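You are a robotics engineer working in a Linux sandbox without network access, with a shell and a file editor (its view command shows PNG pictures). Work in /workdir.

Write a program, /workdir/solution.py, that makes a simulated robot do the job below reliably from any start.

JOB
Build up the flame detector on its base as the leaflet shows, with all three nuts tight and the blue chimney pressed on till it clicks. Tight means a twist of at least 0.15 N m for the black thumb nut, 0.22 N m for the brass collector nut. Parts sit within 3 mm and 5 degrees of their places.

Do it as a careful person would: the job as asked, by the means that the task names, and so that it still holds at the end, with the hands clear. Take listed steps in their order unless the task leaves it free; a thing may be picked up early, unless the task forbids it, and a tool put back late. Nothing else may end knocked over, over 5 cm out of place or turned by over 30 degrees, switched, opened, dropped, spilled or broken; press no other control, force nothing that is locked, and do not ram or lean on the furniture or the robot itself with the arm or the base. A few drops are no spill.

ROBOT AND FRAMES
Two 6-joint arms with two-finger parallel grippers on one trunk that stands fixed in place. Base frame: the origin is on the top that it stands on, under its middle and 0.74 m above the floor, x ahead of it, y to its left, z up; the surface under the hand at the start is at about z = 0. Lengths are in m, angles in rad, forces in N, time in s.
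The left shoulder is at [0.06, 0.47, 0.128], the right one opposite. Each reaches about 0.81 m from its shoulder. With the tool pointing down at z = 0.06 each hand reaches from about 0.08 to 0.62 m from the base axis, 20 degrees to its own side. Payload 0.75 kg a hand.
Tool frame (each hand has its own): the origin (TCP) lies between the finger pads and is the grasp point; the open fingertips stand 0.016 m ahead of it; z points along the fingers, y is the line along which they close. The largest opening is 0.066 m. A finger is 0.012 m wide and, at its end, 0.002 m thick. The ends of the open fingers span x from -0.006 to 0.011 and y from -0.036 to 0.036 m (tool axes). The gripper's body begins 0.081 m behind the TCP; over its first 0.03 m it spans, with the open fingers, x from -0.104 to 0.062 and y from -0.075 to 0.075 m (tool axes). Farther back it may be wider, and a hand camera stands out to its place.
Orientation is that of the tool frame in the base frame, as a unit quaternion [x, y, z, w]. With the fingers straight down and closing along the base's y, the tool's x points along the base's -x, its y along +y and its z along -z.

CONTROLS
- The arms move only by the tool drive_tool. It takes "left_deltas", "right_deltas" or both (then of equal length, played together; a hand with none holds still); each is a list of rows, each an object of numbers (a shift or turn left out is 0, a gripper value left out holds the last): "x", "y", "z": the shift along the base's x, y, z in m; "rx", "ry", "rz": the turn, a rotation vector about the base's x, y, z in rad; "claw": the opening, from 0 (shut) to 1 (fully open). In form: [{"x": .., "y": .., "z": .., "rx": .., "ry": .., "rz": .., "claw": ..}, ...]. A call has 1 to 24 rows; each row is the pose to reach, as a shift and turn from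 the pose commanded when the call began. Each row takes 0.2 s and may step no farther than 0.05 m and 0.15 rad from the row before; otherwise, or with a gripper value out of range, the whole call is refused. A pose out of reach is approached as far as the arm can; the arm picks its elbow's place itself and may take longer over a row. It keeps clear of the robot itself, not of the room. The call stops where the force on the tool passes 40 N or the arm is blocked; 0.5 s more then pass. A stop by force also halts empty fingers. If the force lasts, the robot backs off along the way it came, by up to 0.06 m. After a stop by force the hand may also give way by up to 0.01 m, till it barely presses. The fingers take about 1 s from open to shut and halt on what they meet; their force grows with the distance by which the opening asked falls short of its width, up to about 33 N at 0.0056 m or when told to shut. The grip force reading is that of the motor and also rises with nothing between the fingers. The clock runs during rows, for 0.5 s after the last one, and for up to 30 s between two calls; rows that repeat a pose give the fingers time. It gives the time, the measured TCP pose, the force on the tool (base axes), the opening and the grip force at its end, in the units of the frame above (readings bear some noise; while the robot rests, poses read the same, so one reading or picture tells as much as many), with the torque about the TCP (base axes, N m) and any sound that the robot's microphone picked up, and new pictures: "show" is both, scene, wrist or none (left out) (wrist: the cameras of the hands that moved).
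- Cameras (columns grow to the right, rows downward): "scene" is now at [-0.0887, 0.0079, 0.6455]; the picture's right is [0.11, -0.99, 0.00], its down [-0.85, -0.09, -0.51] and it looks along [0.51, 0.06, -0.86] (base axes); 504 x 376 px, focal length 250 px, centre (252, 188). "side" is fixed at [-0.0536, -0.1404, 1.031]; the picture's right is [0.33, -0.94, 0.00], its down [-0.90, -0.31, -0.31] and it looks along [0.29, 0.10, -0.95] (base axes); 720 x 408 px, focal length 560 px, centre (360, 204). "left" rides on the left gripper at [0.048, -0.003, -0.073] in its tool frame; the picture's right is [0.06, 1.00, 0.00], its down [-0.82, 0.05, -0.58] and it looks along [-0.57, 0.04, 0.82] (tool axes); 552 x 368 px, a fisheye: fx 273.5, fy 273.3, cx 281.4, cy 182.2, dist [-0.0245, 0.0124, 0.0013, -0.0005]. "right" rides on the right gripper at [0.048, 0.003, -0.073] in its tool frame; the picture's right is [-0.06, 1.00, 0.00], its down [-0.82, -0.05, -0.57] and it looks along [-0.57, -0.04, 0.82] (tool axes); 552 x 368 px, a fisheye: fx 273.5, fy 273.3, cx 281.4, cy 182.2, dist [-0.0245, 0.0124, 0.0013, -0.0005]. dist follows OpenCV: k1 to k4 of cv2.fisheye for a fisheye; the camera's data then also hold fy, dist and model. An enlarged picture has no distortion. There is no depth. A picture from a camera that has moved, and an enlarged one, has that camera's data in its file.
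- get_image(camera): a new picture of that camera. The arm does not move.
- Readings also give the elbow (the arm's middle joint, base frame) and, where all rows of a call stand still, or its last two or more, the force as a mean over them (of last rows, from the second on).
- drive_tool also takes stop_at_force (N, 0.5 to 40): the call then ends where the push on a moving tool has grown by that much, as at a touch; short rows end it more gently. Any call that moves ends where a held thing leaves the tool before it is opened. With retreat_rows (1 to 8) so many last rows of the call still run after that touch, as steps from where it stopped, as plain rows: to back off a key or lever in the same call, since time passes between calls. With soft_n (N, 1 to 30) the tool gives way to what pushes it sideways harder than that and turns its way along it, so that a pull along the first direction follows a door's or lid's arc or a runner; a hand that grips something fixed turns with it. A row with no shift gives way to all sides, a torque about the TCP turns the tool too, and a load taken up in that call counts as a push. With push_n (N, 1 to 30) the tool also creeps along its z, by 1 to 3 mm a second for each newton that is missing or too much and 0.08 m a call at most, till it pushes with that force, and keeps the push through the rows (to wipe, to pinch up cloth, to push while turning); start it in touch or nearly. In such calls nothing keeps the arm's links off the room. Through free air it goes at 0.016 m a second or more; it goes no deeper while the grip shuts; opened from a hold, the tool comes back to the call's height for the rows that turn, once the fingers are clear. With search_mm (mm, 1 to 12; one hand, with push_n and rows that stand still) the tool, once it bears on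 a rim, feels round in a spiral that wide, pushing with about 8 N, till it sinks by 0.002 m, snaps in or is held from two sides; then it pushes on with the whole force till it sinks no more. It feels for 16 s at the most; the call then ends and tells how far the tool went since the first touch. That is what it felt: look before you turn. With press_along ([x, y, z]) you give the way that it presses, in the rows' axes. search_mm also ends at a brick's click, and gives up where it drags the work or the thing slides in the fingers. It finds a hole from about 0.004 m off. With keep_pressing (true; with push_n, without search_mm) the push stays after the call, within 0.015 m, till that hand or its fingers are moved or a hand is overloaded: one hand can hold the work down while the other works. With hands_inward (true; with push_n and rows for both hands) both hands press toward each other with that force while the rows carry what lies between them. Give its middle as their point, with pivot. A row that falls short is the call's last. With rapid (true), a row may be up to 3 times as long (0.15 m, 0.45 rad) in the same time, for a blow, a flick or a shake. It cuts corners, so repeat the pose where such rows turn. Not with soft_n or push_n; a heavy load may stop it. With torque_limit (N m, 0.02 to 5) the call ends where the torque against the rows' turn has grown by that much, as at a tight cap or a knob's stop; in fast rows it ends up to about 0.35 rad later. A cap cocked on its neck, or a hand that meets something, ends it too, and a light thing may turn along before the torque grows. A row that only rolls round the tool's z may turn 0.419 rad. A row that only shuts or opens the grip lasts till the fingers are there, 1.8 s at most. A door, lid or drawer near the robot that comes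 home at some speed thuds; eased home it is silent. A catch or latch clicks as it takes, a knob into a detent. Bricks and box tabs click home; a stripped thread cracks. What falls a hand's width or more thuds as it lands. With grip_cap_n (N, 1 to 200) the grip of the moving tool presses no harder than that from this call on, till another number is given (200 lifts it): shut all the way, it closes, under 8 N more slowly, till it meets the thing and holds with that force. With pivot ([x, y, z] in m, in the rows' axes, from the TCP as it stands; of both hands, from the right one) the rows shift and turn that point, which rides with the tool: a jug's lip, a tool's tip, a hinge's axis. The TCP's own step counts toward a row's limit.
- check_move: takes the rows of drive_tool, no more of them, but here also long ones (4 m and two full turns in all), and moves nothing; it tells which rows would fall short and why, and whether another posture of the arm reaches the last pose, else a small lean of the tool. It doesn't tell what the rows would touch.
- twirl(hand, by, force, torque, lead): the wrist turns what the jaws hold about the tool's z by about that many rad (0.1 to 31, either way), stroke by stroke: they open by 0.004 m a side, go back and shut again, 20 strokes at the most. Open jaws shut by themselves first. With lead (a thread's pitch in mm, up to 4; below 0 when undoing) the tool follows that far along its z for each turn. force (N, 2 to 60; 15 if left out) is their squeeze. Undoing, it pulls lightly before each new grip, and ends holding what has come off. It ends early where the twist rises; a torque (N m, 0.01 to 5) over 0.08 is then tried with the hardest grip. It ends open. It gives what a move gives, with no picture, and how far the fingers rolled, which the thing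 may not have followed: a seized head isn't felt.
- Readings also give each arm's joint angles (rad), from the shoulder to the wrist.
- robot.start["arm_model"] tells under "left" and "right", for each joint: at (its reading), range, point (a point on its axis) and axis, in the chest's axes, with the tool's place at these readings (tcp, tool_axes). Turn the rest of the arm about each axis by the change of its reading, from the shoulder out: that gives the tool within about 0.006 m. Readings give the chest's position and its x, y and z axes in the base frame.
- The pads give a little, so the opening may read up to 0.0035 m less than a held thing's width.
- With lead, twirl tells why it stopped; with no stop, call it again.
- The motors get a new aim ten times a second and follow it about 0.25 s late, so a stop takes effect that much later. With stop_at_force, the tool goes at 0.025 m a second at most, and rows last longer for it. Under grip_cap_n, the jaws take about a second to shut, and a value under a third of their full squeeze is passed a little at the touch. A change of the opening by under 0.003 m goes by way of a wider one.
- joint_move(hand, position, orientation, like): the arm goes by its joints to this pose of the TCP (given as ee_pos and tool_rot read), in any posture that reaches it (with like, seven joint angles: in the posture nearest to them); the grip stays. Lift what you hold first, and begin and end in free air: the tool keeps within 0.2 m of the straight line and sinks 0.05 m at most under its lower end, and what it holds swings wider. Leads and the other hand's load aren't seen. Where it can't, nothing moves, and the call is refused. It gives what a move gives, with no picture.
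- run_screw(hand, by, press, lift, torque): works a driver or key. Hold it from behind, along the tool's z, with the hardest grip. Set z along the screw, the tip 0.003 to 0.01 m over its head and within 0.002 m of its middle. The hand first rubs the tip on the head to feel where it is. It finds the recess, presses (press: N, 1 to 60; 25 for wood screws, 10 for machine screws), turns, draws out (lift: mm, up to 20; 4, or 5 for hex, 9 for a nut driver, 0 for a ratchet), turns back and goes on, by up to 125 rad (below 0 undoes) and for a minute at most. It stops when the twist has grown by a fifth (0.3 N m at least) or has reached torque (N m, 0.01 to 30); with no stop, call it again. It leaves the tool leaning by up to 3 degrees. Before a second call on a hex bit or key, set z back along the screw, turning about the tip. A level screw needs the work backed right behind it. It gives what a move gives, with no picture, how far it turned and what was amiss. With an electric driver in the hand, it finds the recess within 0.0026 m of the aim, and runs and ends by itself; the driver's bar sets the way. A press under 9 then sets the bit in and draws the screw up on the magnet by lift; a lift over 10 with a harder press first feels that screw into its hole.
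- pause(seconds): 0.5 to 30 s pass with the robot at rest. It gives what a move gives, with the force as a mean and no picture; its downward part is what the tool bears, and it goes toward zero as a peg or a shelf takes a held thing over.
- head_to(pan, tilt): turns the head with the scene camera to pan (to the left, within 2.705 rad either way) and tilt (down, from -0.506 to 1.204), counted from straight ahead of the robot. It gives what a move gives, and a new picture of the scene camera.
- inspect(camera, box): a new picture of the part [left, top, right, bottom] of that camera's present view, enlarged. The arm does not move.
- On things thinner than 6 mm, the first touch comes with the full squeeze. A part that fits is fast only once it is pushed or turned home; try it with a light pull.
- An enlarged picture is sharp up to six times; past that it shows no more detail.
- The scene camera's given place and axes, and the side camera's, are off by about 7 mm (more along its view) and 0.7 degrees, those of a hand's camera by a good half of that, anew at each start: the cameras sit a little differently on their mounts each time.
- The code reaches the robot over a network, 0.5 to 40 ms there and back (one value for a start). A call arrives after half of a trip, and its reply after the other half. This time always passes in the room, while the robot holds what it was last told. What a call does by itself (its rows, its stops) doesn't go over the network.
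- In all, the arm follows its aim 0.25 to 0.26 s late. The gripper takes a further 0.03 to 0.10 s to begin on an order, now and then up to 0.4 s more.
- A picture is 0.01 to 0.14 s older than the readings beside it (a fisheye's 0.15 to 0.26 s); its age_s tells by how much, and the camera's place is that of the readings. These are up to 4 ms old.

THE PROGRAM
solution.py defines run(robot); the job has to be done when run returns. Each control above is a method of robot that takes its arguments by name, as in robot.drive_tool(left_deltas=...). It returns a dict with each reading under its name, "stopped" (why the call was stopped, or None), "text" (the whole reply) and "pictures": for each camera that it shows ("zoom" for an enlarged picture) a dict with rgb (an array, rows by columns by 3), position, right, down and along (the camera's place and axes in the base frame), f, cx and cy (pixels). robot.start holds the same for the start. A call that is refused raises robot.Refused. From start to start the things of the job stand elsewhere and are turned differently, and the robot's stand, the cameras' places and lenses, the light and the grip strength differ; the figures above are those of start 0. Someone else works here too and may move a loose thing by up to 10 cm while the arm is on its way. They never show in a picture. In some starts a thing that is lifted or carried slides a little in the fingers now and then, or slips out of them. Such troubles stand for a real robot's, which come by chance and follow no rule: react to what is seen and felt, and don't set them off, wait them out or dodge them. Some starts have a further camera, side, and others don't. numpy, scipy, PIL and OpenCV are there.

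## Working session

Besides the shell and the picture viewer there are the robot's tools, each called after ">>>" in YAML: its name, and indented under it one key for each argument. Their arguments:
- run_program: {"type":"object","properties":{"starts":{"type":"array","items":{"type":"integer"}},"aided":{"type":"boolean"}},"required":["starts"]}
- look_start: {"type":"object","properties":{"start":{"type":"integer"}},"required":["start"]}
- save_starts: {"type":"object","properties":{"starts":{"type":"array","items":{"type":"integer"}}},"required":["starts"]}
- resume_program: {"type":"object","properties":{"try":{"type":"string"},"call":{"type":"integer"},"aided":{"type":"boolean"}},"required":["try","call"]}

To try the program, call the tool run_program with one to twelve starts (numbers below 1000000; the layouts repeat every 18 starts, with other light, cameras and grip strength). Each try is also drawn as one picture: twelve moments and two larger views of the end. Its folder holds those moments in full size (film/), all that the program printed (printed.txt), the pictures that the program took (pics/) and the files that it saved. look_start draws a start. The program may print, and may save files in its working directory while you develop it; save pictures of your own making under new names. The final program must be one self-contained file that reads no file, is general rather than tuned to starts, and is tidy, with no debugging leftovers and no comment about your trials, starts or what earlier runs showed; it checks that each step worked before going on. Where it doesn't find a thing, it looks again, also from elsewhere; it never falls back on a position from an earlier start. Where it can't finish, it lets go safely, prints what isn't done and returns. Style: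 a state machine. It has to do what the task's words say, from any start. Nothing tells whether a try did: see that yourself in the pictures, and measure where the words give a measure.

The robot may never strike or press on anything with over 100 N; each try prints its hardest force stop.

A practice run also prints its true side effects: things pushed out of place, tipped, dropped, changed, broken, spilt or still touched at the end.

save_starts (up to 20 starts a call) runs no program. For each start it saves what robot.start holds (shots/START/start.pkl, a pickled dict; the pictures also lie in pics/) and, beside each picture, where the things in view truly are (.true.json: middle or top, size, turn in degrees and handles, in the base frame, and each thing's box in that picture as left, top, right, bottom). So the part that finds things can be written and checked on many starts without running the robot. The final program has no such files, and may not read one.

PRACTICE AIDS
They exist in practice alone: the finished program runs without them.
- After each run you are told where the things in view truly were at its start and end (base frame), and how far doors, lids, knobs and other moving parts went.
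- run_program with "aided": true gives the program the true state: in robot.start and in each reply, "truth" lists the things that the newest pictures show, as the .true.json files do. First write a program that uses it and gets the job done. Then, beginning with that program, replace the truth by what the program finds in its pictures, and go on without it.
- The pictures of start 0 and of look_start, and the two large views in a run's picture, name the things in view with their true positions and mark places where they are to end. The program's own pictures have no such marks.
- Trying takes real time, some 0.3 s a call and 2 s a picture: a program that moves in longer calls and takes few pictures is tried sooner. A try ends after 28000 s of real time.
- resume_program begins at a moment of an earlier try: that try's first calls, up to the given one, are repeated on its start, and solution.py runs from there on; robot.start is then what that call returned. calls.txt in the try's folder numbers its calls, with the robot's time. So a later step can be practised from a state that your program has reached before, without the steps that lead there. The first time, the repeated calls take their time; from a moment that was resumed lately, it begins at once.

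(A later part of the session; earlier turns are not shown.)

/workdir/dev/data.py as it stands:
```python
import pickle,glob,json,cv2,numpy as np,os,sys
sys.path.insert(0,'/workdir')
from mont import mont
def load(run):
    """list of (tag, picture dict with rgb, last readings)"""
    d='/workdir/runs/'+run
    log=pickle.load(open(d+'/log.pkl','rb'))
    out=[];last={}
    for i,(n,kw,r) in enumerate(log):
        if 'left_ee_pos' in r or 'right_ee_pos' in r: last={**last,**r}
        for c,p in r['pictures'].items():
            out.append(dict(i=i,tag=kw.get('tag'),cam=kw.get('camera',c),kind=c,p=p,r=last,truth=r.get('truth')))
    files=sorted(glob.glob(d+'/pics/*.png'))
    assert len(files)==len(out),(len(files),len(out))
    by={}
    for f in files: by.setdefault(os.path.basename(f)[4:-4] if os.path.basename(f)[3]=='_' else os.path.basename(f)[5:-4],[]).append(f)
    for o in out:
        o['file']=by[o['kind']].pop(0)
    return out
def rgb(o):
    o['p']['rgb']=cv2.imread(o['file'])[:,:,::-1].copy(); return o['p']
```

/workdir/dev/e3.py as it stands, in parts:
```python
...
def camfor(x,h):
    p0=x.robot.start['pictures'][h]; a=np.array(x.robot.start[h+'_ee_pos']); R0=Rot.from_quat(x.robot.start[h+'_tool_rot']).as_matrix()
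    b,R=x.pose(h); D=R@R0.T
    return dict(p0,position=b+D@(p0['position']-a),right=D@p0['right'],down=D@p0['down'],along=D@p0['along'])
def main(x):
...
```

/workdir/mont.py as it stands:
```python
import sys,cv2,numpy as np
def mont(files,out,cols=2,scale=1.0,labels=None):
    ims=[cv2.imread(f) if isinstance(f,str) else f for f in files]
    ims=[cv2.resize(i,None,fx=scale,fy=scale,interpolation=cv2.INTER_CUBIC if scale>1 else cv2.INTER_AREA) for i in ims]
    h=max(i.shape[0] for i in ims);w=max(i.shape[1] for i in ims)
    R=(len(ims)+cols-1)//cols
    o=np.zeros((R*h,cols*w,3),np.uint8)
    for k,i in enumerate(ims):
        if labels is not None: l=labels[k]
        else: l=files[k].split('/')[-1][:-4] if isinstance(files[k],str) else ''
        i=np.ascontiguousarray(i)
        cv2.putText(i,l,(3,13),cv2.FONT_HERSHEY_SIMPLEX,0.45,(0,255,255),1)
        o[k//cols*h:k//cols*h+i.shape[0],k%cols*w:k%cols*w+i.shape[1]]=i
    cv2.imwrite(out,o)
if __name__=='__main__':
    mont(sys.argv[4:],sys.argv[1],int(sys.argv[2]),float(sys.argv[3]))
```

View /tmp/a.png

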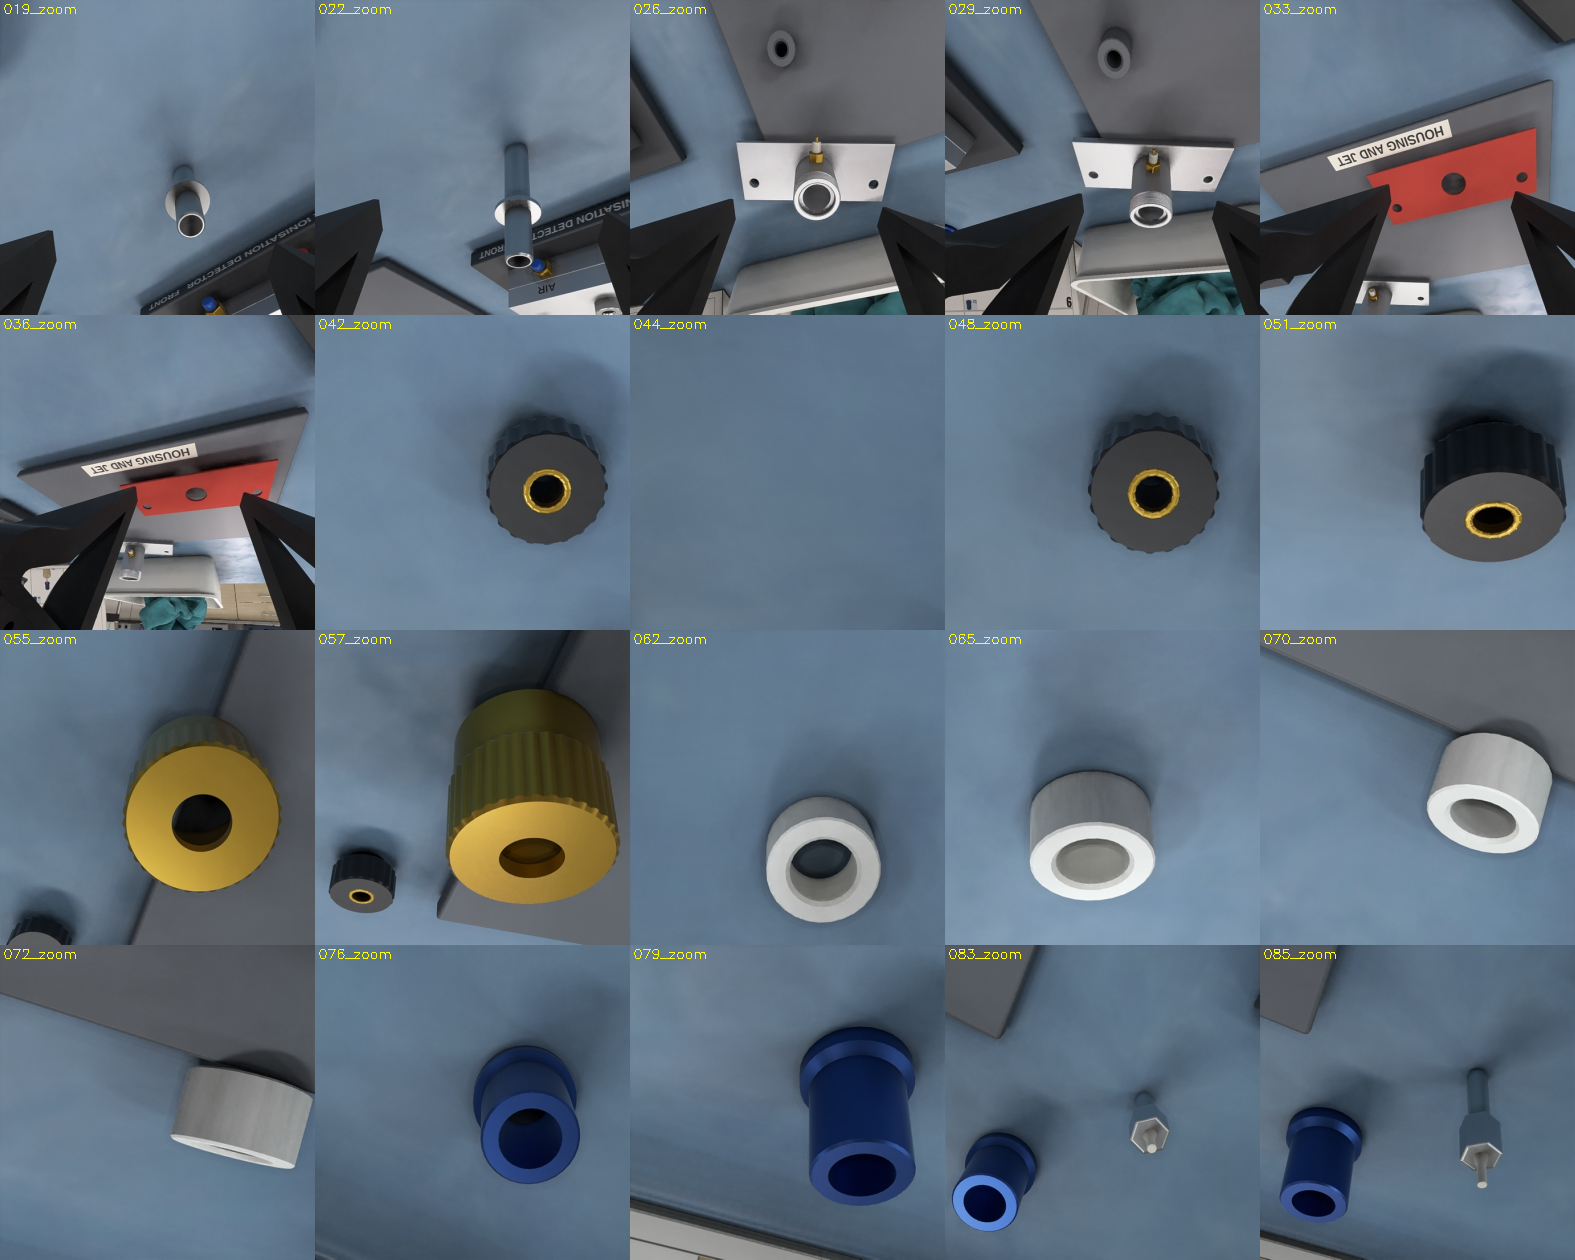

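View /tmp/b.png

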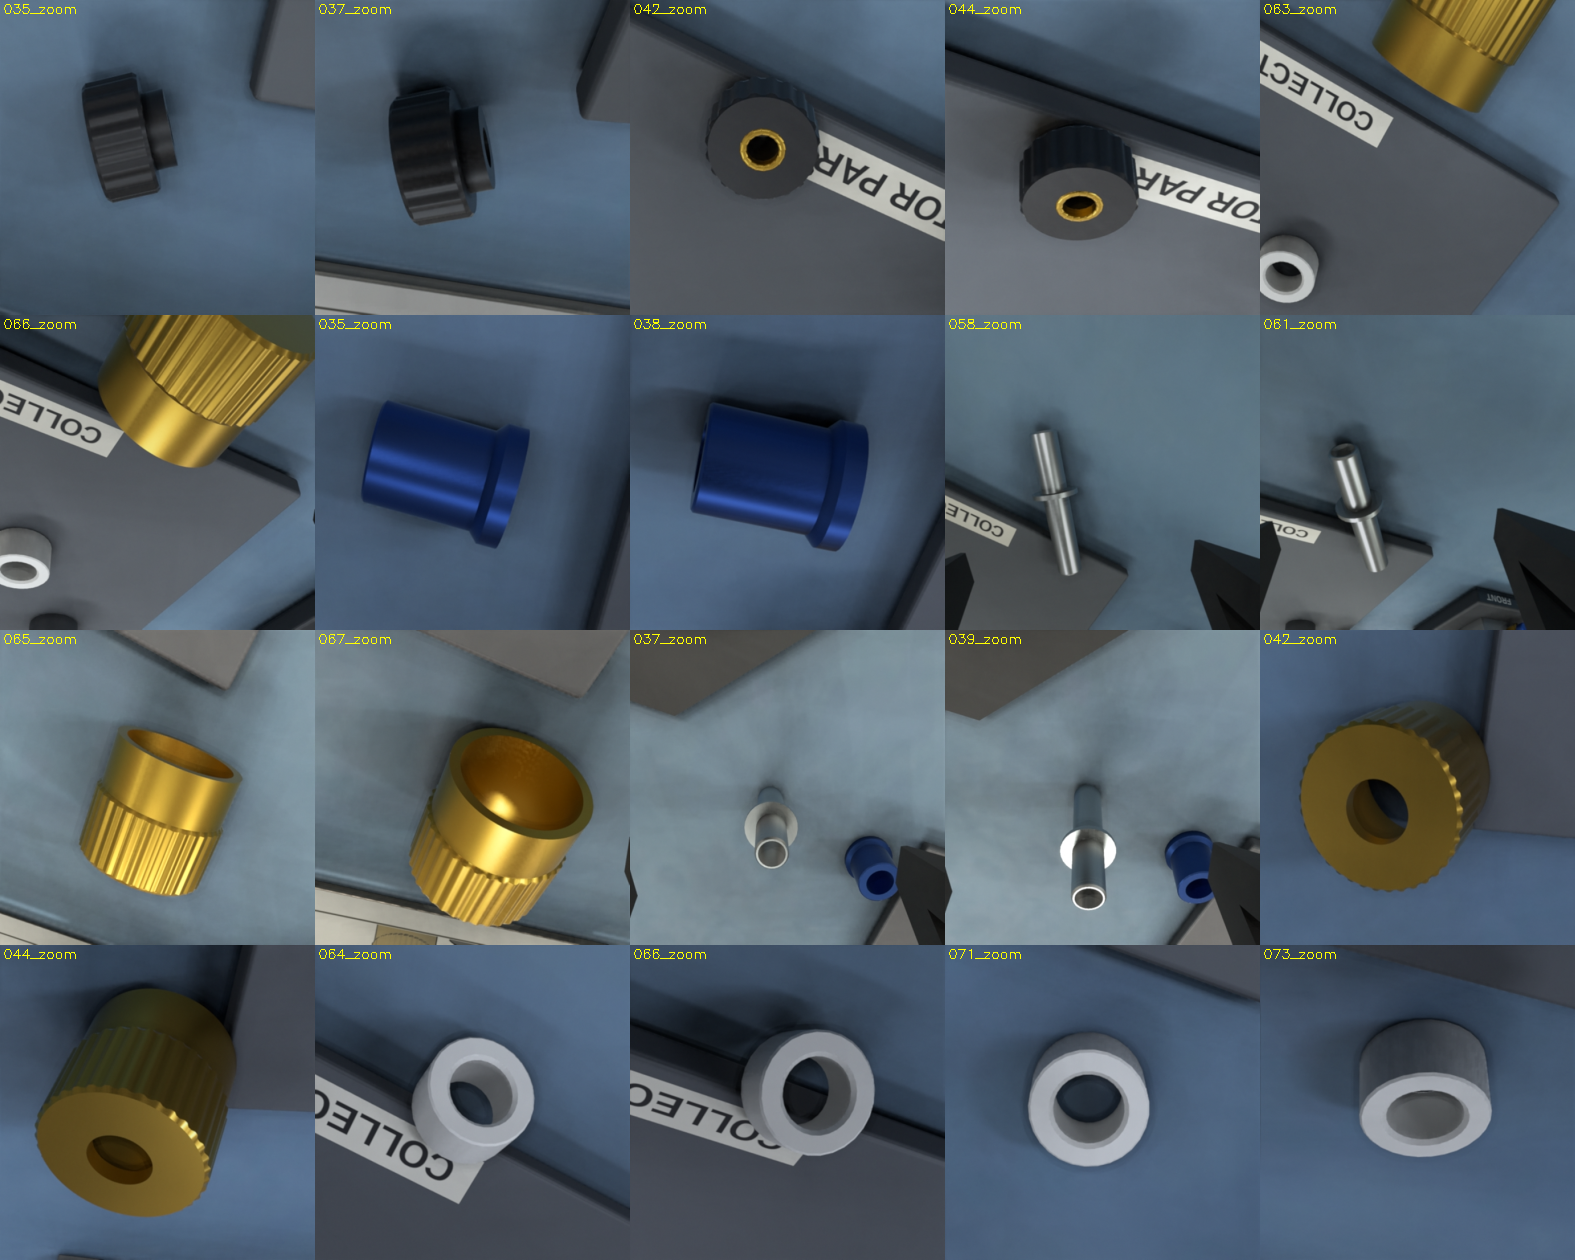

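```bash
mkdir -p /workdir/src; cd /workdir/src; cat > a_geometry.py <<'E'
import numpy as np
import cv2
from scipy.spatial.transform import Rotation

MM = 0.001
DEG = np.pi / 180
X, Y, Z = np.eye(3)


# ---------------------------------------------------------------------------
# Poses (4 x 4 matrices)
# ---------------------------------------------------------------------------

def unit(v):
    return np.asarray(v, float) / (np.linalg.norm(v) + 1e-12)


def rot(vector):
    return Rotation.from_rotvec(np.array(vector, float)).as_matrix()


def rotvec(R):
    return Rotation.from_matrix(R).as_rotvec()


def pose(p=(0, 0, 0), R=np.eye(3)):
    T = np.eye(4)
    T[:3, :3], T[:3, 3] = R, p
    return T


def inv(T):
    return pose(-T[:3, :3].T @ T[:3, 3], T[:3, :3].T)


def apply(T, points):
    return np.asarray(points, float) @ T[:3, :3].T + T[:3, 3]


def shifted(T, shift):
    return pose(T[:3, 3] + shift, T[:3, :3])


def nudged(T, step):
    """T shifted by step[:3] and turned about its own origin by step[3:]."""
    return pose(T[:3, 3] + step[:3], rot(step[3:]) @ T[:3, :3])


def gap(T, goal):
    """The step that takes T to goal."""
    return np.r_[goal[:3, 3] - T[:3, 3], rotvec(goal[:3, :3] @ T[:3, :3].T)]


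def angle(a, b):
    return np.arctan2(np.linalg.norm(np.cross(a, b)), np.dot(a, b))


def swing(a, b):
    """The shortest rotation that turns direction a into direction b."""
    axis = np.cross(unit(a), unit(b))
    if np.linalg.norm(axis) < 1e-6:
        axis = np.cross(a, [0.6, 0.8, 0.01])
    return rot(unit(axis) * angle(a, b))


def wrap(a):
    return (a + np.pi) % (2 * np.pi) - np.pi


def heading(v):
    return np.arctan2(v[1], v[0])


def level(direction):
    return np.array([np.cos(direction), np.sin(direction), 0.0])


# ---------------------------------------------------------------------------
# Solids: each gives the edges that an eye would see and tells what it hides
# ---------------------------------------------------------------------------

def segment(a, b, spacing):
    count = max(1, int(np.linalg.norm(b - a) / spacing))
    along = (np.arange(count)[:, None] + 0.5) / count
    return a + along * (b - a), np.tile(unit(b - a), (count, 1))


def circle(centre, radius, spacing):
    count = max(8, int(2 * np.pi * radius / spacing))
    a = (np.arange(count) + 0.5) * 2 * np.pi / count
    c, s, o = np.cos(a), np.sin(a), np.zeros(count)
    return centre + radius * np.c_[c, s, o], np.c_[-s, c, o]


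def joined(pieces):
    pieces = pieces or [(np.zeros((0, 3)), np.zeros((0, 3)))]
    return np.vstack([p for p, _ in pieces]), np.vstack([d for _, d in pieces])


class Turned:
    """A solid of revolution about z. The closed outline is given as (radius, z) in mm,
    anticlockwise; a third entry marks a corner that shows no edge."""

    def __init__(self, outline):
        self.outline = np.array([corner[:2] for corner in outline], float) * MM
        self.sharp = [len(corner) == 2 and corner[0] > 0 for corner in outline]

    def edges(self, eye, spacing):
        pieces = [circle(z * Z, r, spacing) for (r, z), sharp in zip(self.outline, self.sharp) if sharp]
        reach, towards = np.hypot(eye[0], eye[1]), heading(eye)
        for (r0, z0), (r1, z1) in zip(self.outline, np.roll(self.outline, -1, 0)):
            if z1 - z0 < 1.5 * MM or min(r0, r1) == 0:
                continue
            radius_at_eye = r0 + (r1 - r0) * (eye[2] - z0) / (z1 - z0)
            if abs(radius_at_eye) < reach:
                for side in (-1, 1):
                    out = level(towards + side * np.arccos(radius_at_eye / reach))
                    pieces.append(segment(r0 * out + z0 * Z, r1 * out + z1 * Z, spacing))
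        return joined(pieces)

    def hides(self, points, eye):
        ray = eye - points
        ray /= np.linalg.norm(ray, axis=1)[:, None]
        ray[:, 2] += 1e-9
        (r0, z0), (r1, z1) = self.outline.T, np.roll(self.outline, -1, 0).T
        px, py, pz, dx, dy, dz = [v[:, None] for v in (*points.T, *ray.T)]
        flat, near = np.abs(z1 - z0) < 1e-7, 0.35 * MM
        t = (z0[flat] - pz) / dz
        r = np.hypot(px + t * dx, py + t * dy)
        hit = ((t > near) & (r > np.minimum(r0, r1)[flat]) & (r < np.maximum(r0, r1)[flat])).any(1)
        r0, z0, r1, z1 = r0[~flat], z0[~flat], r1[~flat], z1[~flat]
        slope = (r1 - r0) / (z1 - z0)
        here = r0 + slope * (pz - z0)
        a = dx ** 2 + dy ** 2 - (slope * dz) ** 2 + 1e-12
        b = px * dx + py * dy - here * slope * dz
        disc = b ** 2 - a * (px ** 2 + py ** 2 - here ** 2)
        for side in (-1, 1):
            t = (-b + side * np.sqrt(np.maximum(disc, 0))) / a
            z = pz + t * dz
            hit |= ((disc > 1e-12) & (t > near) & (z > np.minimum(z0, z1)) & (z < np.maximum(z0, z1))).any(1)
        return hit


class Prism:
    """A convex polygon (anticlockwise, mm) drawn out along z, with through holes (x, y, radius)."""

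    def __init__(self, corners, bottom, top, holes=(), foot_shows=True):
        self.corners = np.array(corners, float) * MM
        self.bottom, self.top, self.foot_shows = bottom * MM, top * MM, foot_shows
        self.holes = np.array(holes, float).reshape(-1, 3) * MM
        side = np.roll(self.corners, -1, 0) - self.corners
        out = np.c_[side[:, 1], -side[:, 0], np.zeros(len(side))] / np.linalg.norm(side, axis=1)[:, None]
        self.normals = np.vstack([out, Z, -Z])
        self.limits = np.r_[(out[:, :2] * self.corners).sum(1), self.top, -self.bottom]

    def edges(self, eye, spacing):
        pieces = []
        for a, b in zip(self.corners, np.roll(self.corners, -1, 0)):
            pieces.append(segment(np.r_[a, self.top], np.r_[b, self.top], spacing))
            if self.foot_shows:
                pieces.append(segment(np.r_[a, self.bottom], np.r_[b, self.bottom], spacing))
            if self.top - self.bottom > 3 * MM:
                pieces.append(segment(np.r_[a, self.bottom], np.r_[a, self.top], spacing))
        face = self.top if eye[2] > self.top else self.bottom
        pieces += [circle(np.array([x, y, face]), r, spacing / 2) for x, y, r in self.holes]
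        return joined(pieces)

    def hides(self, points, eye):
        ray = eye - points
        hit = crosses(self.normals, self.limits - 0.05 * MM, points, ray)
        ends = [points[:, :2] + ray[:, :2] * np.maximum((z - points[:, 2:]) / (ray[:, 2:] + 1e-12), 0)
                for z in (self.bottom, self.top)]
        for x, y, r in self.holes:
            hit &= np.maximum(*[np.hypot(e[:, 0] - x, e[:, 1] - y) for e in ends]) > r + 0.02 * MM
        return hit


def crosses(normals, limits, points, rays):
    """Which rays pass through the convex body normals . x <= limits."""
    speed = rays @ normals.T + 1e-15
    t = (limits - points @ normals.T) / speed
    return np.where(speed < 0, t, 0).max(1).clip(0) < np.where(speed > 0, t, 1).min(1).clip(None, 1)


def rectangle(x0, x1, y0, y1):
    return [(x0, y0), (x1, y0), (x1, y1), (x0, y1)]


def hexagon(radius, turn=0.0):
    return [radius * level(turn + k * np.pi / 3)[:2] for k in range(6)]


class Body:
    """Solids that move together, each with its pose in the body's frame."""

    def __init__(self, *members):
        self.members = [m if isinstance(m, tuple) else (m, np.eye(4)) for m in members]

    def edges(self, eye, spacing):
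        pieces = []
        for solid, T in self.members:
            points, directions = solid.edges(apply(inv(T), eye), spacing)
            pieces.append((apply(T, points), directions @ T[:3, :3].T))
        return joined(pieces)

    def hides(self, points, eye):
        hit = np.zeros(len(points), bool)
        for solid, T in self.members:
            back = inv(T)
            hit |= solid.hides(apply(back, points), apply(back, eye))
        return hit


class Screen:
    """A solid that hides what lies behind it but whose own edges are not used."""

    def __init__(self, solid):
        self.hides = solid.hides

    def edges(self, eye, spacing):
        return joined([])


def at(x=0.0, y=0.0, z=0.0, R=np.eye(3)):
    return pose(np.array([x, y, z]) * MM, R)
E
cat > c_vision.py <<'E'


# ---------------------------------------------------------------------------
# Fitting solids to the edges in a picture
# ---------------------------------------------------------------------------

def camera_pose(picture):
    axes = np.column_stack([picture["right"], picture["down"], picture["along"]])
    return pose(picture["position"], Rotation.from_matrix(axes).as_matrix())


class View:
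    """An enlarged (pinhole) picture with the pose of its camera."""

    def __init__(self, picture, T):
        self.T, self.f, self.rgb = T, picture["f"], picture["rgb"]
        self.centre = np.array([picture["cx"], picture["cy"]]) - 0.5
        self.size = np.array(self.rgb.shape[1::-1])
        self.light = np.log(self.rgb.astype(np.float32) + 30)
        self.cache = {}

    @property
    def eye(self):
        return self.T[:3, 3]

    def project(self, points):
        local = apply(inv(self.T), points)
        return self.centre + self.f * local[..., :2] / np.maximum(local[..., 2:], 1e-3)

    def ray(self, pixel):
        return self.T[:3, :3] @ np.r_[(np.asarray(pixel) - self.centre) / self.f, 1]

    def depth(self, point):
        return (point - self.eye) @ self.T[:3, 2]

    def on_level(self, pixel, z):
        ray = self.ray(pixel)
        return self.eye + ray * (z - self.eye[2]) / ray[2]

    def slopes(self, blur):
        """Brightness slopes along columns and rows, scaled so that a step reads as its height."""
        if blur not in self.cache:
            soft = cv2.GaussianBlur(self.light, (0, 0), blur)
            scale = np.hypot(blur, 1.0) * 2.5 / 8
            self.cache[blur] = [cv2.Sobel(soft, cv2.CV_32F, *d, scale=scale) for d in ((1, 0), (0, 1))]
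        return self.cache[blur]

    def directions(self, shrink):
        """Edge directions as doubled angles, near unit length on any clear edge."""
        if ("directions", shrink) not in self.cache:
            gx, gy = self.slopes(max(0.8, 0.45 * shrink))
            field = np.dstack([(gx * gx - gy * gy).mean(2), (2 * gx * gy).mean(2)])
            field /= (gx * gx + gy * gy).mean(2)[..., None] + FAINT ** 2
            if shrink > 1:
                rows, columns = self.size[::-1] // shrink * shrink
                field = cv2.resize(field[:rows, :columns], None, fx=1 / shrink, fy=1 / shrink,
                                   interpolation=cv2.INTER_AREA)
            self.cache["directions", shrink] = field
        return self.cache["directions", shrink]


FAINT = 0.07


def outline(view, body, T, screens=(), step=5.0, clip=True):
    """The body's visible edge points: their places, pixels and normals in the picture."""
    eye = apply(inv(T), view.eye)
    points, directions = body.edges(eye, step * max(view.depth(T[:3, 3]), 0.03) / view.f)
    seen = ~body.hides(points, eye)
    points, directions = apply(T, points[seen]), directions[seen] @ T[:3, :3].T
    pixels = view.project(points)
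    along = view.project(points + 1e-5 * directions) - pixels
    length = np.linalg.norm(along, axis=1)
    seen = length > 0.15 * 1e-5 * view.f / view.depth(T[:3, 3])
    if clip:
        seen &= ((pixels > 2) & (pixels < view.size - 3)).all(1)
    for other, U in screens:
        back = inv(U)
        seen &= ~other.hides(apply(back, points), apply(back, view.eye))
    normals = np.c_[along[:, 1], -along[:, 0]][seen] / length[seen, None]
    return points[seen], pixels[seen], normals


def sample(image, pixels):
    pixels = pixels.astype(np.float32)
    return cv2.remap(image, pixels[..., 0], pixels[..., 1], cv2.INTER_LINEAR, borderMode=cv2.BORDER_REPLICATE)


def nearest_edges(view, pixels, normals, reach):
    """Along each normal, the offset (px) of the most likely edge, and how clear it is (0 to 1)."""
    stride = 0.5 if reach <= 3 else 1.0
    offsets = np.arange(-reach - stride, reach + 1.5 * stride, stride)
    spots = pixels[:, None] + offsets[None, :, None] * normals[:, None]
    gx, gy = [sample(g, spots) for g in view.slopes(0.8 if reach <= 4 else 1.5)]
    nx, ny = normals[:, None, None, 0], normals[:, None, None, 1]
    across, along = ((gx * nx + gy * ny) ** 2).mean(2), ((gy * nx - gx * ny) ** 2).mean(2)
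    clear = np.maximum(across - 3 * along, 0) / (across + FAINT ** 2)
    height = np.sqrt(across)
    before, middle, after = height[:, :-2], height[:, 1:-1], height[:, 2:]
    merit = ((middle >= before) & (middle > after)) * clear[:, 1:-1] * middle ** 0.25
    merit *= np.exp(-0.5 * (offsets[1:-1] / (0.6 * reach)) ** 2)
    pick = np.arange(len(pixels)), merit.argmax(1)
    bend = np.minimum(before[pick] - 2 * middle[pick] + after[pick], -1e-6)
    offset = offsets[1:-1][pick[1]] + stride * np.clip(0.5 * (before[pick] - after[pick]) / bend, -0.5, 0.5)
    return offset, clear[:, 1:-1][pick] * (merit[pick] > 0)


def pixel_shifts(view, points, normals):
    """How far each edge point's pixel moves along its normal as the point moves (px per m)."""
    local = apply(inv(view.T), points)
    slope = np.c_[normals, -(normals * local[:, :2]).sum(1) / local[:, 2]] * (view.f / local[:, 2:])
    return slope @ view.T[:3, :3].T


class Fit:
    """A pose, the share of the body's outline that was found there, and the pose's information matrix."""

    def __init__(self, T, support=0.0, information=np.zeros((6, 6)), count=0):
        self.T, self.support, self.information, self.count = T, support, information, count


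def spread(shift, turn):
    """An information matrix from standard deviations in place and turn."""
    return np.diag(1 / np.r_[np.broadcast_to(shift, 3), np.broadcast_to(turn, 3)] ** 2)


def fit(views, body, T, belief, screens=(), reaches=(10, 6, 4, 3, 2, 2), expected=None):
    """Draws the body's pose onto the edges in the views, held to the expected pose by the belief."""
    expected = T if expected is None else expected
    result = Fit(T)
    for reach in reaches:
        rows, offsets, weights = [], [], []
        for view in views:
            points, pixels, normals = outline(view, body, T, screens)
            if len(points):
                offset, clear = nearest_edges(view, pixels, normals, reach)
                shifts = pixel_shifts(view, points, normals)
                rows.append(np.c_[shifts, np.cross(points - T[:3, 3], shifts)])
                offsets.append(offset)
                weights.append(clear)
        if sum(map(len, rows)) < 12:
            return Fit(T)
        J, offset, clear = np.vstack(rows), np.concatenate(offsets), np.concatenate(weights)
        step, pull = np.zeros(6), gap(T, expected)
        for scale in np.array([1, 0.5, 0.3, 0.3]) * reach:
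            weight = clear / (1 + ((offset - J @ step) / scale) ** 2) ** 2 / (EDGE_NOISE * max(1, reach / 4)) ** 2
            information = J.T @ (weight[:, None] * J)
            step = np.linalg.solve(information + belief, J.T @ (weight * offset) + belief @ pull)
        T = nudged(T, step)
        support = np.mean(clear * np.exp(-0.5 * (offset - J @ step) ** 2))
        result = Fit(T, support, information, len(J))
    return result


EDGE_NOISE = 1.5


def slide(view, body, T, radius, screens=(), peaks=1):
    """Slides the body's outline over the picture, up to radius (m) sideways.
    Gives the best places as (score, pose)."""
    _, pixels, normals = outline(view, body, T, screens, clip=False)
    if len(pixels) < 12:
        return []
    depth = view.depth(T[:3, 3])
    shrink = int(np.clip(np.ptp(pixels, axis=0).max() / 45, 1, 6))
    field = view.directions(shrink)
    reach = int(radius * view.f / depth / shrink) + 1
    cells = np.round((pixels + 0.5) / shrink - 0.5).astype(int)
    low, high = cells.min(0), cells.max(0) + 1
    if (high - low).max() > 600:
        return []
    stencil = np.zeros((*(high - low)[::-1], 2), np.float32)
    doubled = np.c_[normals[:, 0] ** 2 - normals[:, 1] ** 2, 2 * normals[:, 0] * normals[:, 1]]
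    np.add.at(stencil, (cells[:, 1] - low[1], cells[:, 0] - low[0]), doubled / len(cells))
    window = cv2.warpAffine(field, np.c_[np.eye(2), reach - low], tuple(high - low + 2 * reach),
                            flags=cv2.INTER_NEAREST)
    scores = cv2.matchTemplate(window, stencil, cv2.TM_CCORR)
    found = []
    for _ in range(peaks):
        _, score, _, place = cv2.minMaxLoc(scores)
        cv2.circle(scores, place, max(3, int((high - low).min() / 5)), -1, -1)
        pixel = view.project(T[:3, 3]) + (np.array(place) - reach) * shrink
        ray, old = view.ray(pixel), T[:3, 3] - view.eye
        found.append((score, pose(view.eye + unit(ray) * np.linalg.norm(old), T[:3, :3])))
    return found
E
cd ../dev; cat > dimfit.py <<'E'
import sys
from data import *
for f in ('a_geometry','c_vision'): exec(open(f'/workdir/src/{f}.py').read())
def view_of(o): p=rgb(o); return View(p,camera_pose(p))
def draw(view,items,scale=1,screens=()):
    im=cv2.resize(view.rgb[:,:,::-1],None,fx=scale,fy=scale,interpolation=cv2.INTER_CUBIC).copy()
    for k,(body,T) in enumerate(items):
        _,px,n=outline(view,body,T,screens,step=4)
        if len(px)==0: continue
        off,cl=nearest_edges(view,px,n,2)
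        for p,o,c in zip(px,off,cl):
            q=(p+0.5)*scale-0.5
            cv2.circle(im,(int(q[0]*16),int(q[1]*16)),12,(0,255,0) if c>0.4 and abs(o)<1 else (0,0,255),-1,cv2.LINE_AA,4)
    return im
def dimfit(make,P,sig,views,Ts,reaches,belief=None,screens=None):
    names=[n for n in P if sig.get(n,sig['*'])>0]; P=dict(P); P0=dict(P); Ts=list(Ts)
    belief=spread(0.05,0.5) if belief is None else belief
    for reach in reaches:
        body=make(P); bodies=[make({**P,n:P[n]+1e-4}) for n in names]
        A=np.diag([1/sig.get(n,sig['*'])**2 for n in names]); b=A@np.array([P0[n]-P[n] for n in names]); sup=[]
        for k,v in enumerate(views):
            sc=screens[k] if screens else ()
            f=fit([v],body,Ts[k],belief,sc,reaches=(reach,)); T=Ts[k]=f.T; sup.append(f.support)
            eye=apply(inv(T),v.eye); sp=5*max(v.depth(T[:3,3]),0.03)/v.f
            all0,_=body.edges(eye,sp); W=apply(T,all0)
            pts,px,nn=outline(v,body,T,sc)
            from scipy.spatial import cKDTree
            idx=cKDTree(W).query(pts)[1]
            off,cl=nearest_edges(v,px,nn,reach); sh=pixel_shifts(v,pts,nn)
            Jp=np.c_[sh,np.cross(pts-T[:3,3],sh)]
            Jd=[]
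            for bb in bodies:
                a1=bb.edges(eye,sp)[0]
                Jd.append(((a1-all0)[idx]@T[:3,:3].T*sh).sum(1)/1e-4 if len(a1)==len(all0) else np.zeros(len(idx)))
            Jd=np.array(Jd).T; w=cl/(1+(off/(0.45*reach))**2)**2/1.5**2
            Hpp=Jp.T@(w[:,None]*Jp)+belief; Hpd=Jp.T@(w[:,None]*Jd); K=np.linalg.solve(Hpp,Hpd)
            A+=Jd.T@(w[:,None]*Jd)-Hpd.T@K; b+=Jd.T@(w*off)-K.T@(Jp.T@(w*off))
        d=np.linalg.solve(A,b)
        for n,x in zip(names,d): P[n]+=x
    sd=np.sqrt(np.diag(np.linalg.inv(A)))
    print('support',np.round(sup,2)); print({n:f'{P[n]:.2f}~{s:.2f}' for n,s in zip(names,sd)})
    return P,Ts
E
cat > m_base.py <<'E'
from dimfit import *
def make(P):
    stud=Turned([(0,P['H']),(3,P['H']),(3,P['st']-P['sc']),(3-P['sc'],P['st']),(0,P['st'])])
    boss=Turned([(P['bi'],P['H'],0),(P['br'],P['H']),(P['br'],P['bt']-P['bc']),(P['br']-P['bc'],P['bt']),(P['bi']+P['ic'],P['bt']),(P['bi'],P['bt']-P['ic'])])
    fit_=Screen(Prism(rectangle(-45,-20,-6,6),16,30))
    return Body(Prism(rectangle(P['px0'],P['px1'],-P['py'],P['py']),0,P['pt']),Prism(rectangle(P['x0'],P['x1'],-P['y'],P['y']),P['pt'],P['H']),
       (stud,at(P['sx'],P['sy'])),(stud,at(P['sx'],-P['sy'])),boss,(fit_,at(0,30)),(fit_,at(0,-30)))
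P=dict(H=42,st=60,sc=1,bi=3.2,br=8,bt=50,bc=0.5,ic=1,px0=-45,px1=45,py=80,pt=10,x0=-25,x1=25,y=60,sx=10,sy=48)
L=[o for o in load('003_start0') if o['kind']=='zoom' and o['tag']=='base']
L=[L[i] for i in (0,1,2,3,4,8)]
V=[view_of(o) for o in L]; Ts=[]
for v in V:
    T=slide(v,make(P),pose([0.255,0.06,0]),0.025)[0][1]
    Ts.append(fit([v],make(P),T,spread(0.02,0.1),reaches=(20,14,10,6,4)).T)
P,Ts=dimfit(make,P,{'*':5,'py':0,'st':0,'sc':0.2,'bc':0.1,'ic':0.2},V,Ts,(12,10,8,8,6,6,4,4,3,3,2,2))
mont([draw(v,[(make(P),T)]) for v,T in zip(V,Ts)],'/tmp/a.png',3,0.95)
E
time python3 m_base.py
```

```text
support [0.85 0.47 0.79 0.47 0.71 0.74]
{'H': '40.44~0.28', 'sc': '0.99~0.14', 'bi': '3.35~0.13', 'br': '8.16~0.07', 'bt': '48.51~0.38', 'bc': '0.40~0.08', 'ic': '0.93~0.14', 'px0': '-45.51~0.16', 'px1': '44.11~0.19', 'pt': '10.76~0.25', 'x0': '-25.22~0.13', 'x1': '24.94~0.14', 'y': '60.22~0.09', 'sx': '8.05~0.15', 'sy': '48.33~0.12'}
real	0m6.145s
user	0m5.673s
sys	0m0.405s
```

View /tmp/a.png

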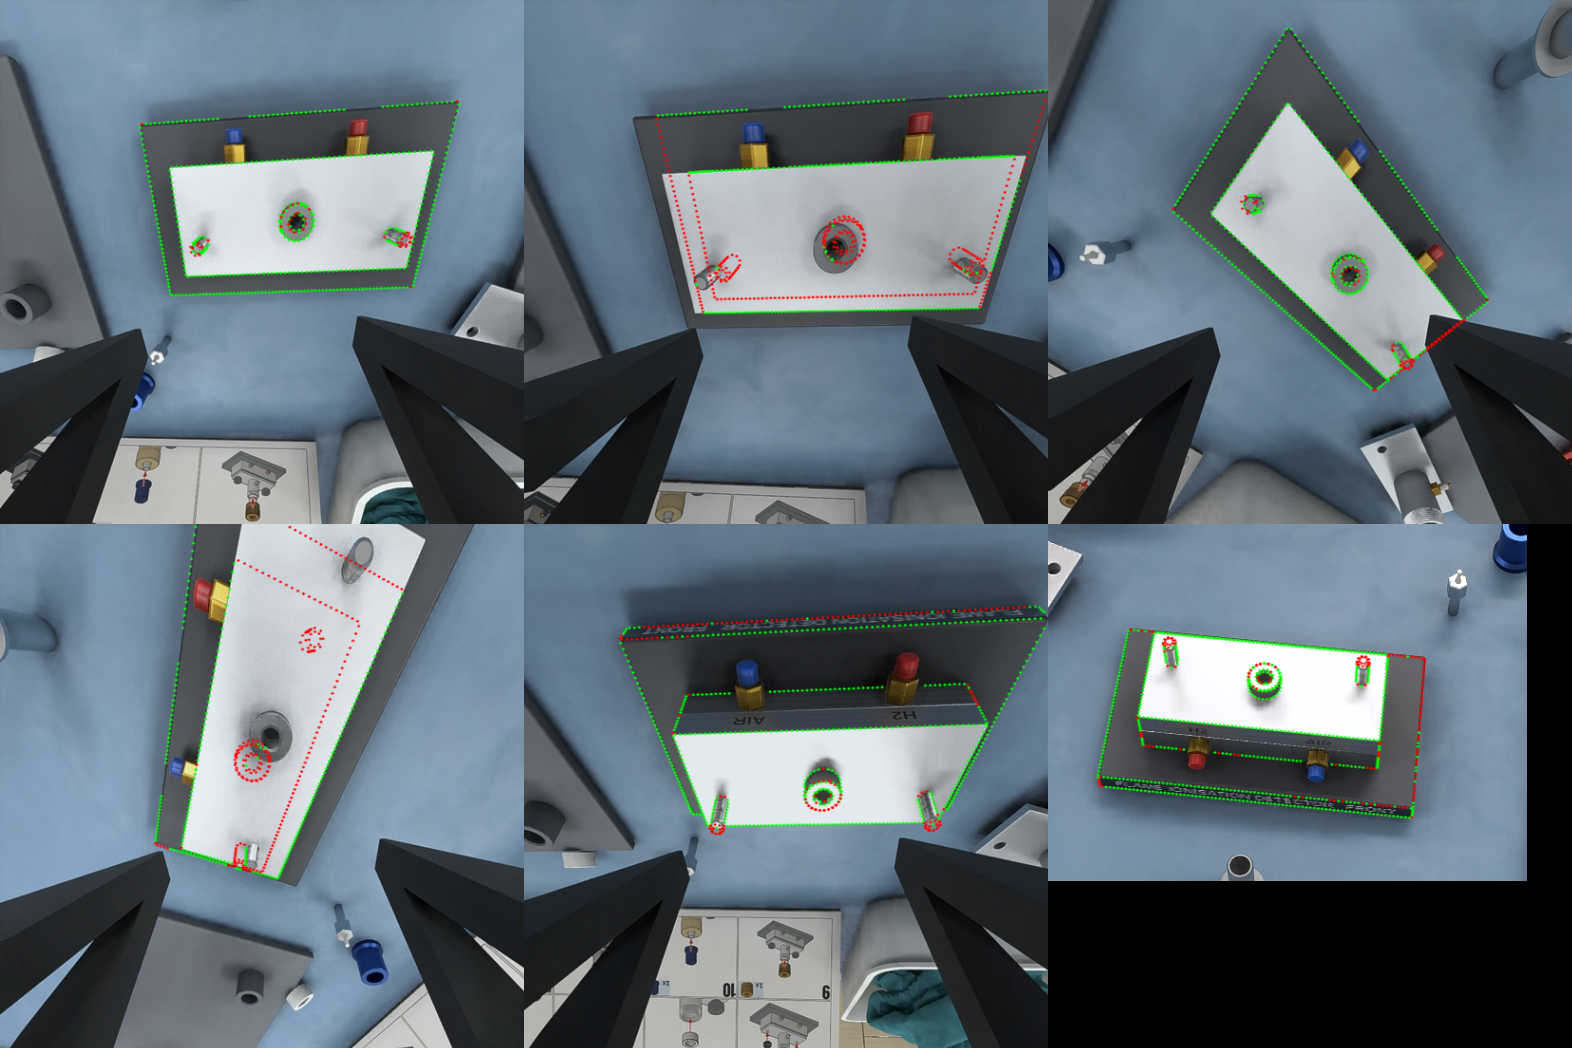

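```bash
cd /workdir/src; cat >> c_vision.py <<'E'


def locate(view, body, guesses, radius, belief, screens=(), peaks=2, keep=5):
    """Finds a body from rough guesses of its pose: slides each, then fits the best few."""
    found = sorted((hit for T in guesses for hit in slide(view, body, T, radius, screens, peaks)),
                   key=lambda hit: -hit[0])
    fits = [fit([view], body, T, belief, screens, (16, 12, 8, 6, 4, 3)) for _, T in found[:keep]]
    best = max(fits, key=lambda f: f.support, default=None)
    if best is None:
        return Fit(guesses[0])
    return fit([view], body, best.T, belief, screens, (3, 2, 2))


def nearer_and_farther(view, T, shares=(0.93, 1.0, 1.07)):
    return [pose(view.eye + share * (T[:3, 3] - view.eye), T[:3, :3]) for share in shares]
E
cd ../dev; cat > m_base2.py <<'E'
from dimfit import *
def make(P):
    stud=Turned([(0,P['H']),(P['sr'],P['H']),(P['sr'],P['st']-P['sc']),(P['sr']-P['sc'],P['st']),(0,P['st'])])
    boss=Turned([(P['bi'],P['H'],0),(P['br'],P['H']),(P['br'],P['bt']-P['bc']),(P['br']-P['bc'],P['bt']),(P['bi']+P['ic'],P['bt']),(P['bi'],P['bt']-P['ic'])])
    fit_=Screen(Prism(rectangle(-43,-20,-6,6),16,30))
    return Body(Prism(rectangle(P['px0'],P['px1'],-P['py'],P['py']),P['pb'],P['pt']),Prism(rectangle(P['x0'],P['x1'],-P['y'],P['y']),P['pt'],P['H']),
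       (stud,at(P['sx'],P['sy'])),(stud,at(P['sx'],-P['sy'])),boss,(fit_,at(0,28)),(fit_,at(0,-28)))
P=dict(H=40,st=57,sc=1,sr=3,bi=3.3,br=8,bt=48,bc=0.4,ic=1,px0=-45,px1=45,py=80,pt=10,pb=0,x0=-25,x1=25,y=60,sx=8,sy=48)
if __name__=='__main__':
    V=[];Ts=[];O=[]
    for run,by in(('004_start0',0.06),('004_start1',-0.04)):
        for o in load(run):
            if o['tag'] in('wide','small'):
                v=view_of(o); T0=pose([0.255,by,0])
                G=[nudged(T,np.r_[0,0,0,0,0,a]) for T in nearer_and_farther(v,T0) for a in(-0.05,0,0.05)]
                f=locate(v,make(P),G,0.03,spread(0.02,0.1))
                v.cache={}; v.light=None
                O.append(dict(run=run,o={**o,'p':{k:x for k,x in o['p'].items() if k!='rgb'}},T=f.T,s=f.support,T0=T0)); o['p'].pop('rgb')
    pickle.dump(O,open('base_fits.pkl','wb'))
    print(np.round([o['s'] for o in O],2))
    S=[o for o in O if o['o']['tag']=='wide' and o['s']>0.6][::2]
    V=[view_of(o['o']) for o in S]
    P,Ts=dimfit(make,P,{'*':2,'y':0,'H':0,'sc':0.2,'bc':0.1,'ic':0.2},V,[o['T'] for o in S],(4,3,3,2,2,2))
    mont([draw(v,[(make(P),T)]) for v,T in list(zip(V,Ts))[:6]],'/tmp/a.png',3,0.95)
E
time python3 m_base2.py
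```

```text
[0.69 0.7  0.79 0.64 0.71 0.67 0.64 0.69 0.76 0.75 0.85 0.86 0.87 0.87
 0.87 0.87 0.84 0.84 0.85 0.86 0.87 0.85 0.85 0.84 0.84 0.83 0.85 0.86
 0.86 0.86 0.86 0.85 0.83 0.83 0.84 0.84 0.86 0.87 0.87 0.87 0.87 0.87
 0.87 0.86 0.86 0.84 0.83 0.65 0.72 0.66 0.68 0.76 0.72 0.66 0.68 0.76
 0.63 0.81 0.77 0.66 0.69 0.63 0.63 0.66 0.71 0.66 0.65 0.65 0.71 0.66
 0.6  0.7  0.72 0.75 0.68 0.61 0.66 0.73 0.71 0.73 0.74 0.74 0.74 0.73
 0.74 0.73 0.73 0.74 0.72 0.71 0.71 0.72 0.73 0.74 0.74 0.74 0.74 0.74
 0.72 0.72 0.72 0.73 0.73 0.73 0.74 0.74 0.74 0.73 0.74 0.74 0.63 0.66
 0.7  0.71 0.7  0.71 0.68 0.66 0.72 0.51 0.7  0.71 0.69 0.7  0.72 0.65]
support [0.71 0.83 0.69 0.66 0.82 0.88 0.84 0.86 0.71 0.67 0.77 0.7  0.81 0.82
 0.68 0.63 0.68 0.72 0.65 0.66 0.74 0.8  0.67 0.75 0.68 0.72 0.73 0.71
 0.77 0.75 0.73 0.7 ]
{'st': '56.08~0.07', 'sc': '1.03~0.03', 'sr': '2.96~0.02', 'bi': '3.32~0.04', 'br': '8.00~0.02', 'bt': '48.02~0.06', 'bc': '0.10~0.03', 'ic': '0.95~0.04', 'px0': '-45.10~0.04', 'px1': '44.39~0.05', 'py': '79.75~0.03', 'pt': '10.20~0.06', 'pb': '0.90~0.11', 'x0': '-25.02~0.03', 'x1': '24.88~0.03', 'sx': '8.04~0.03', 'sy': '48.11~0.02'}
real	1m9.507s
user	1m6.926s
sys	0m2.265s
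```

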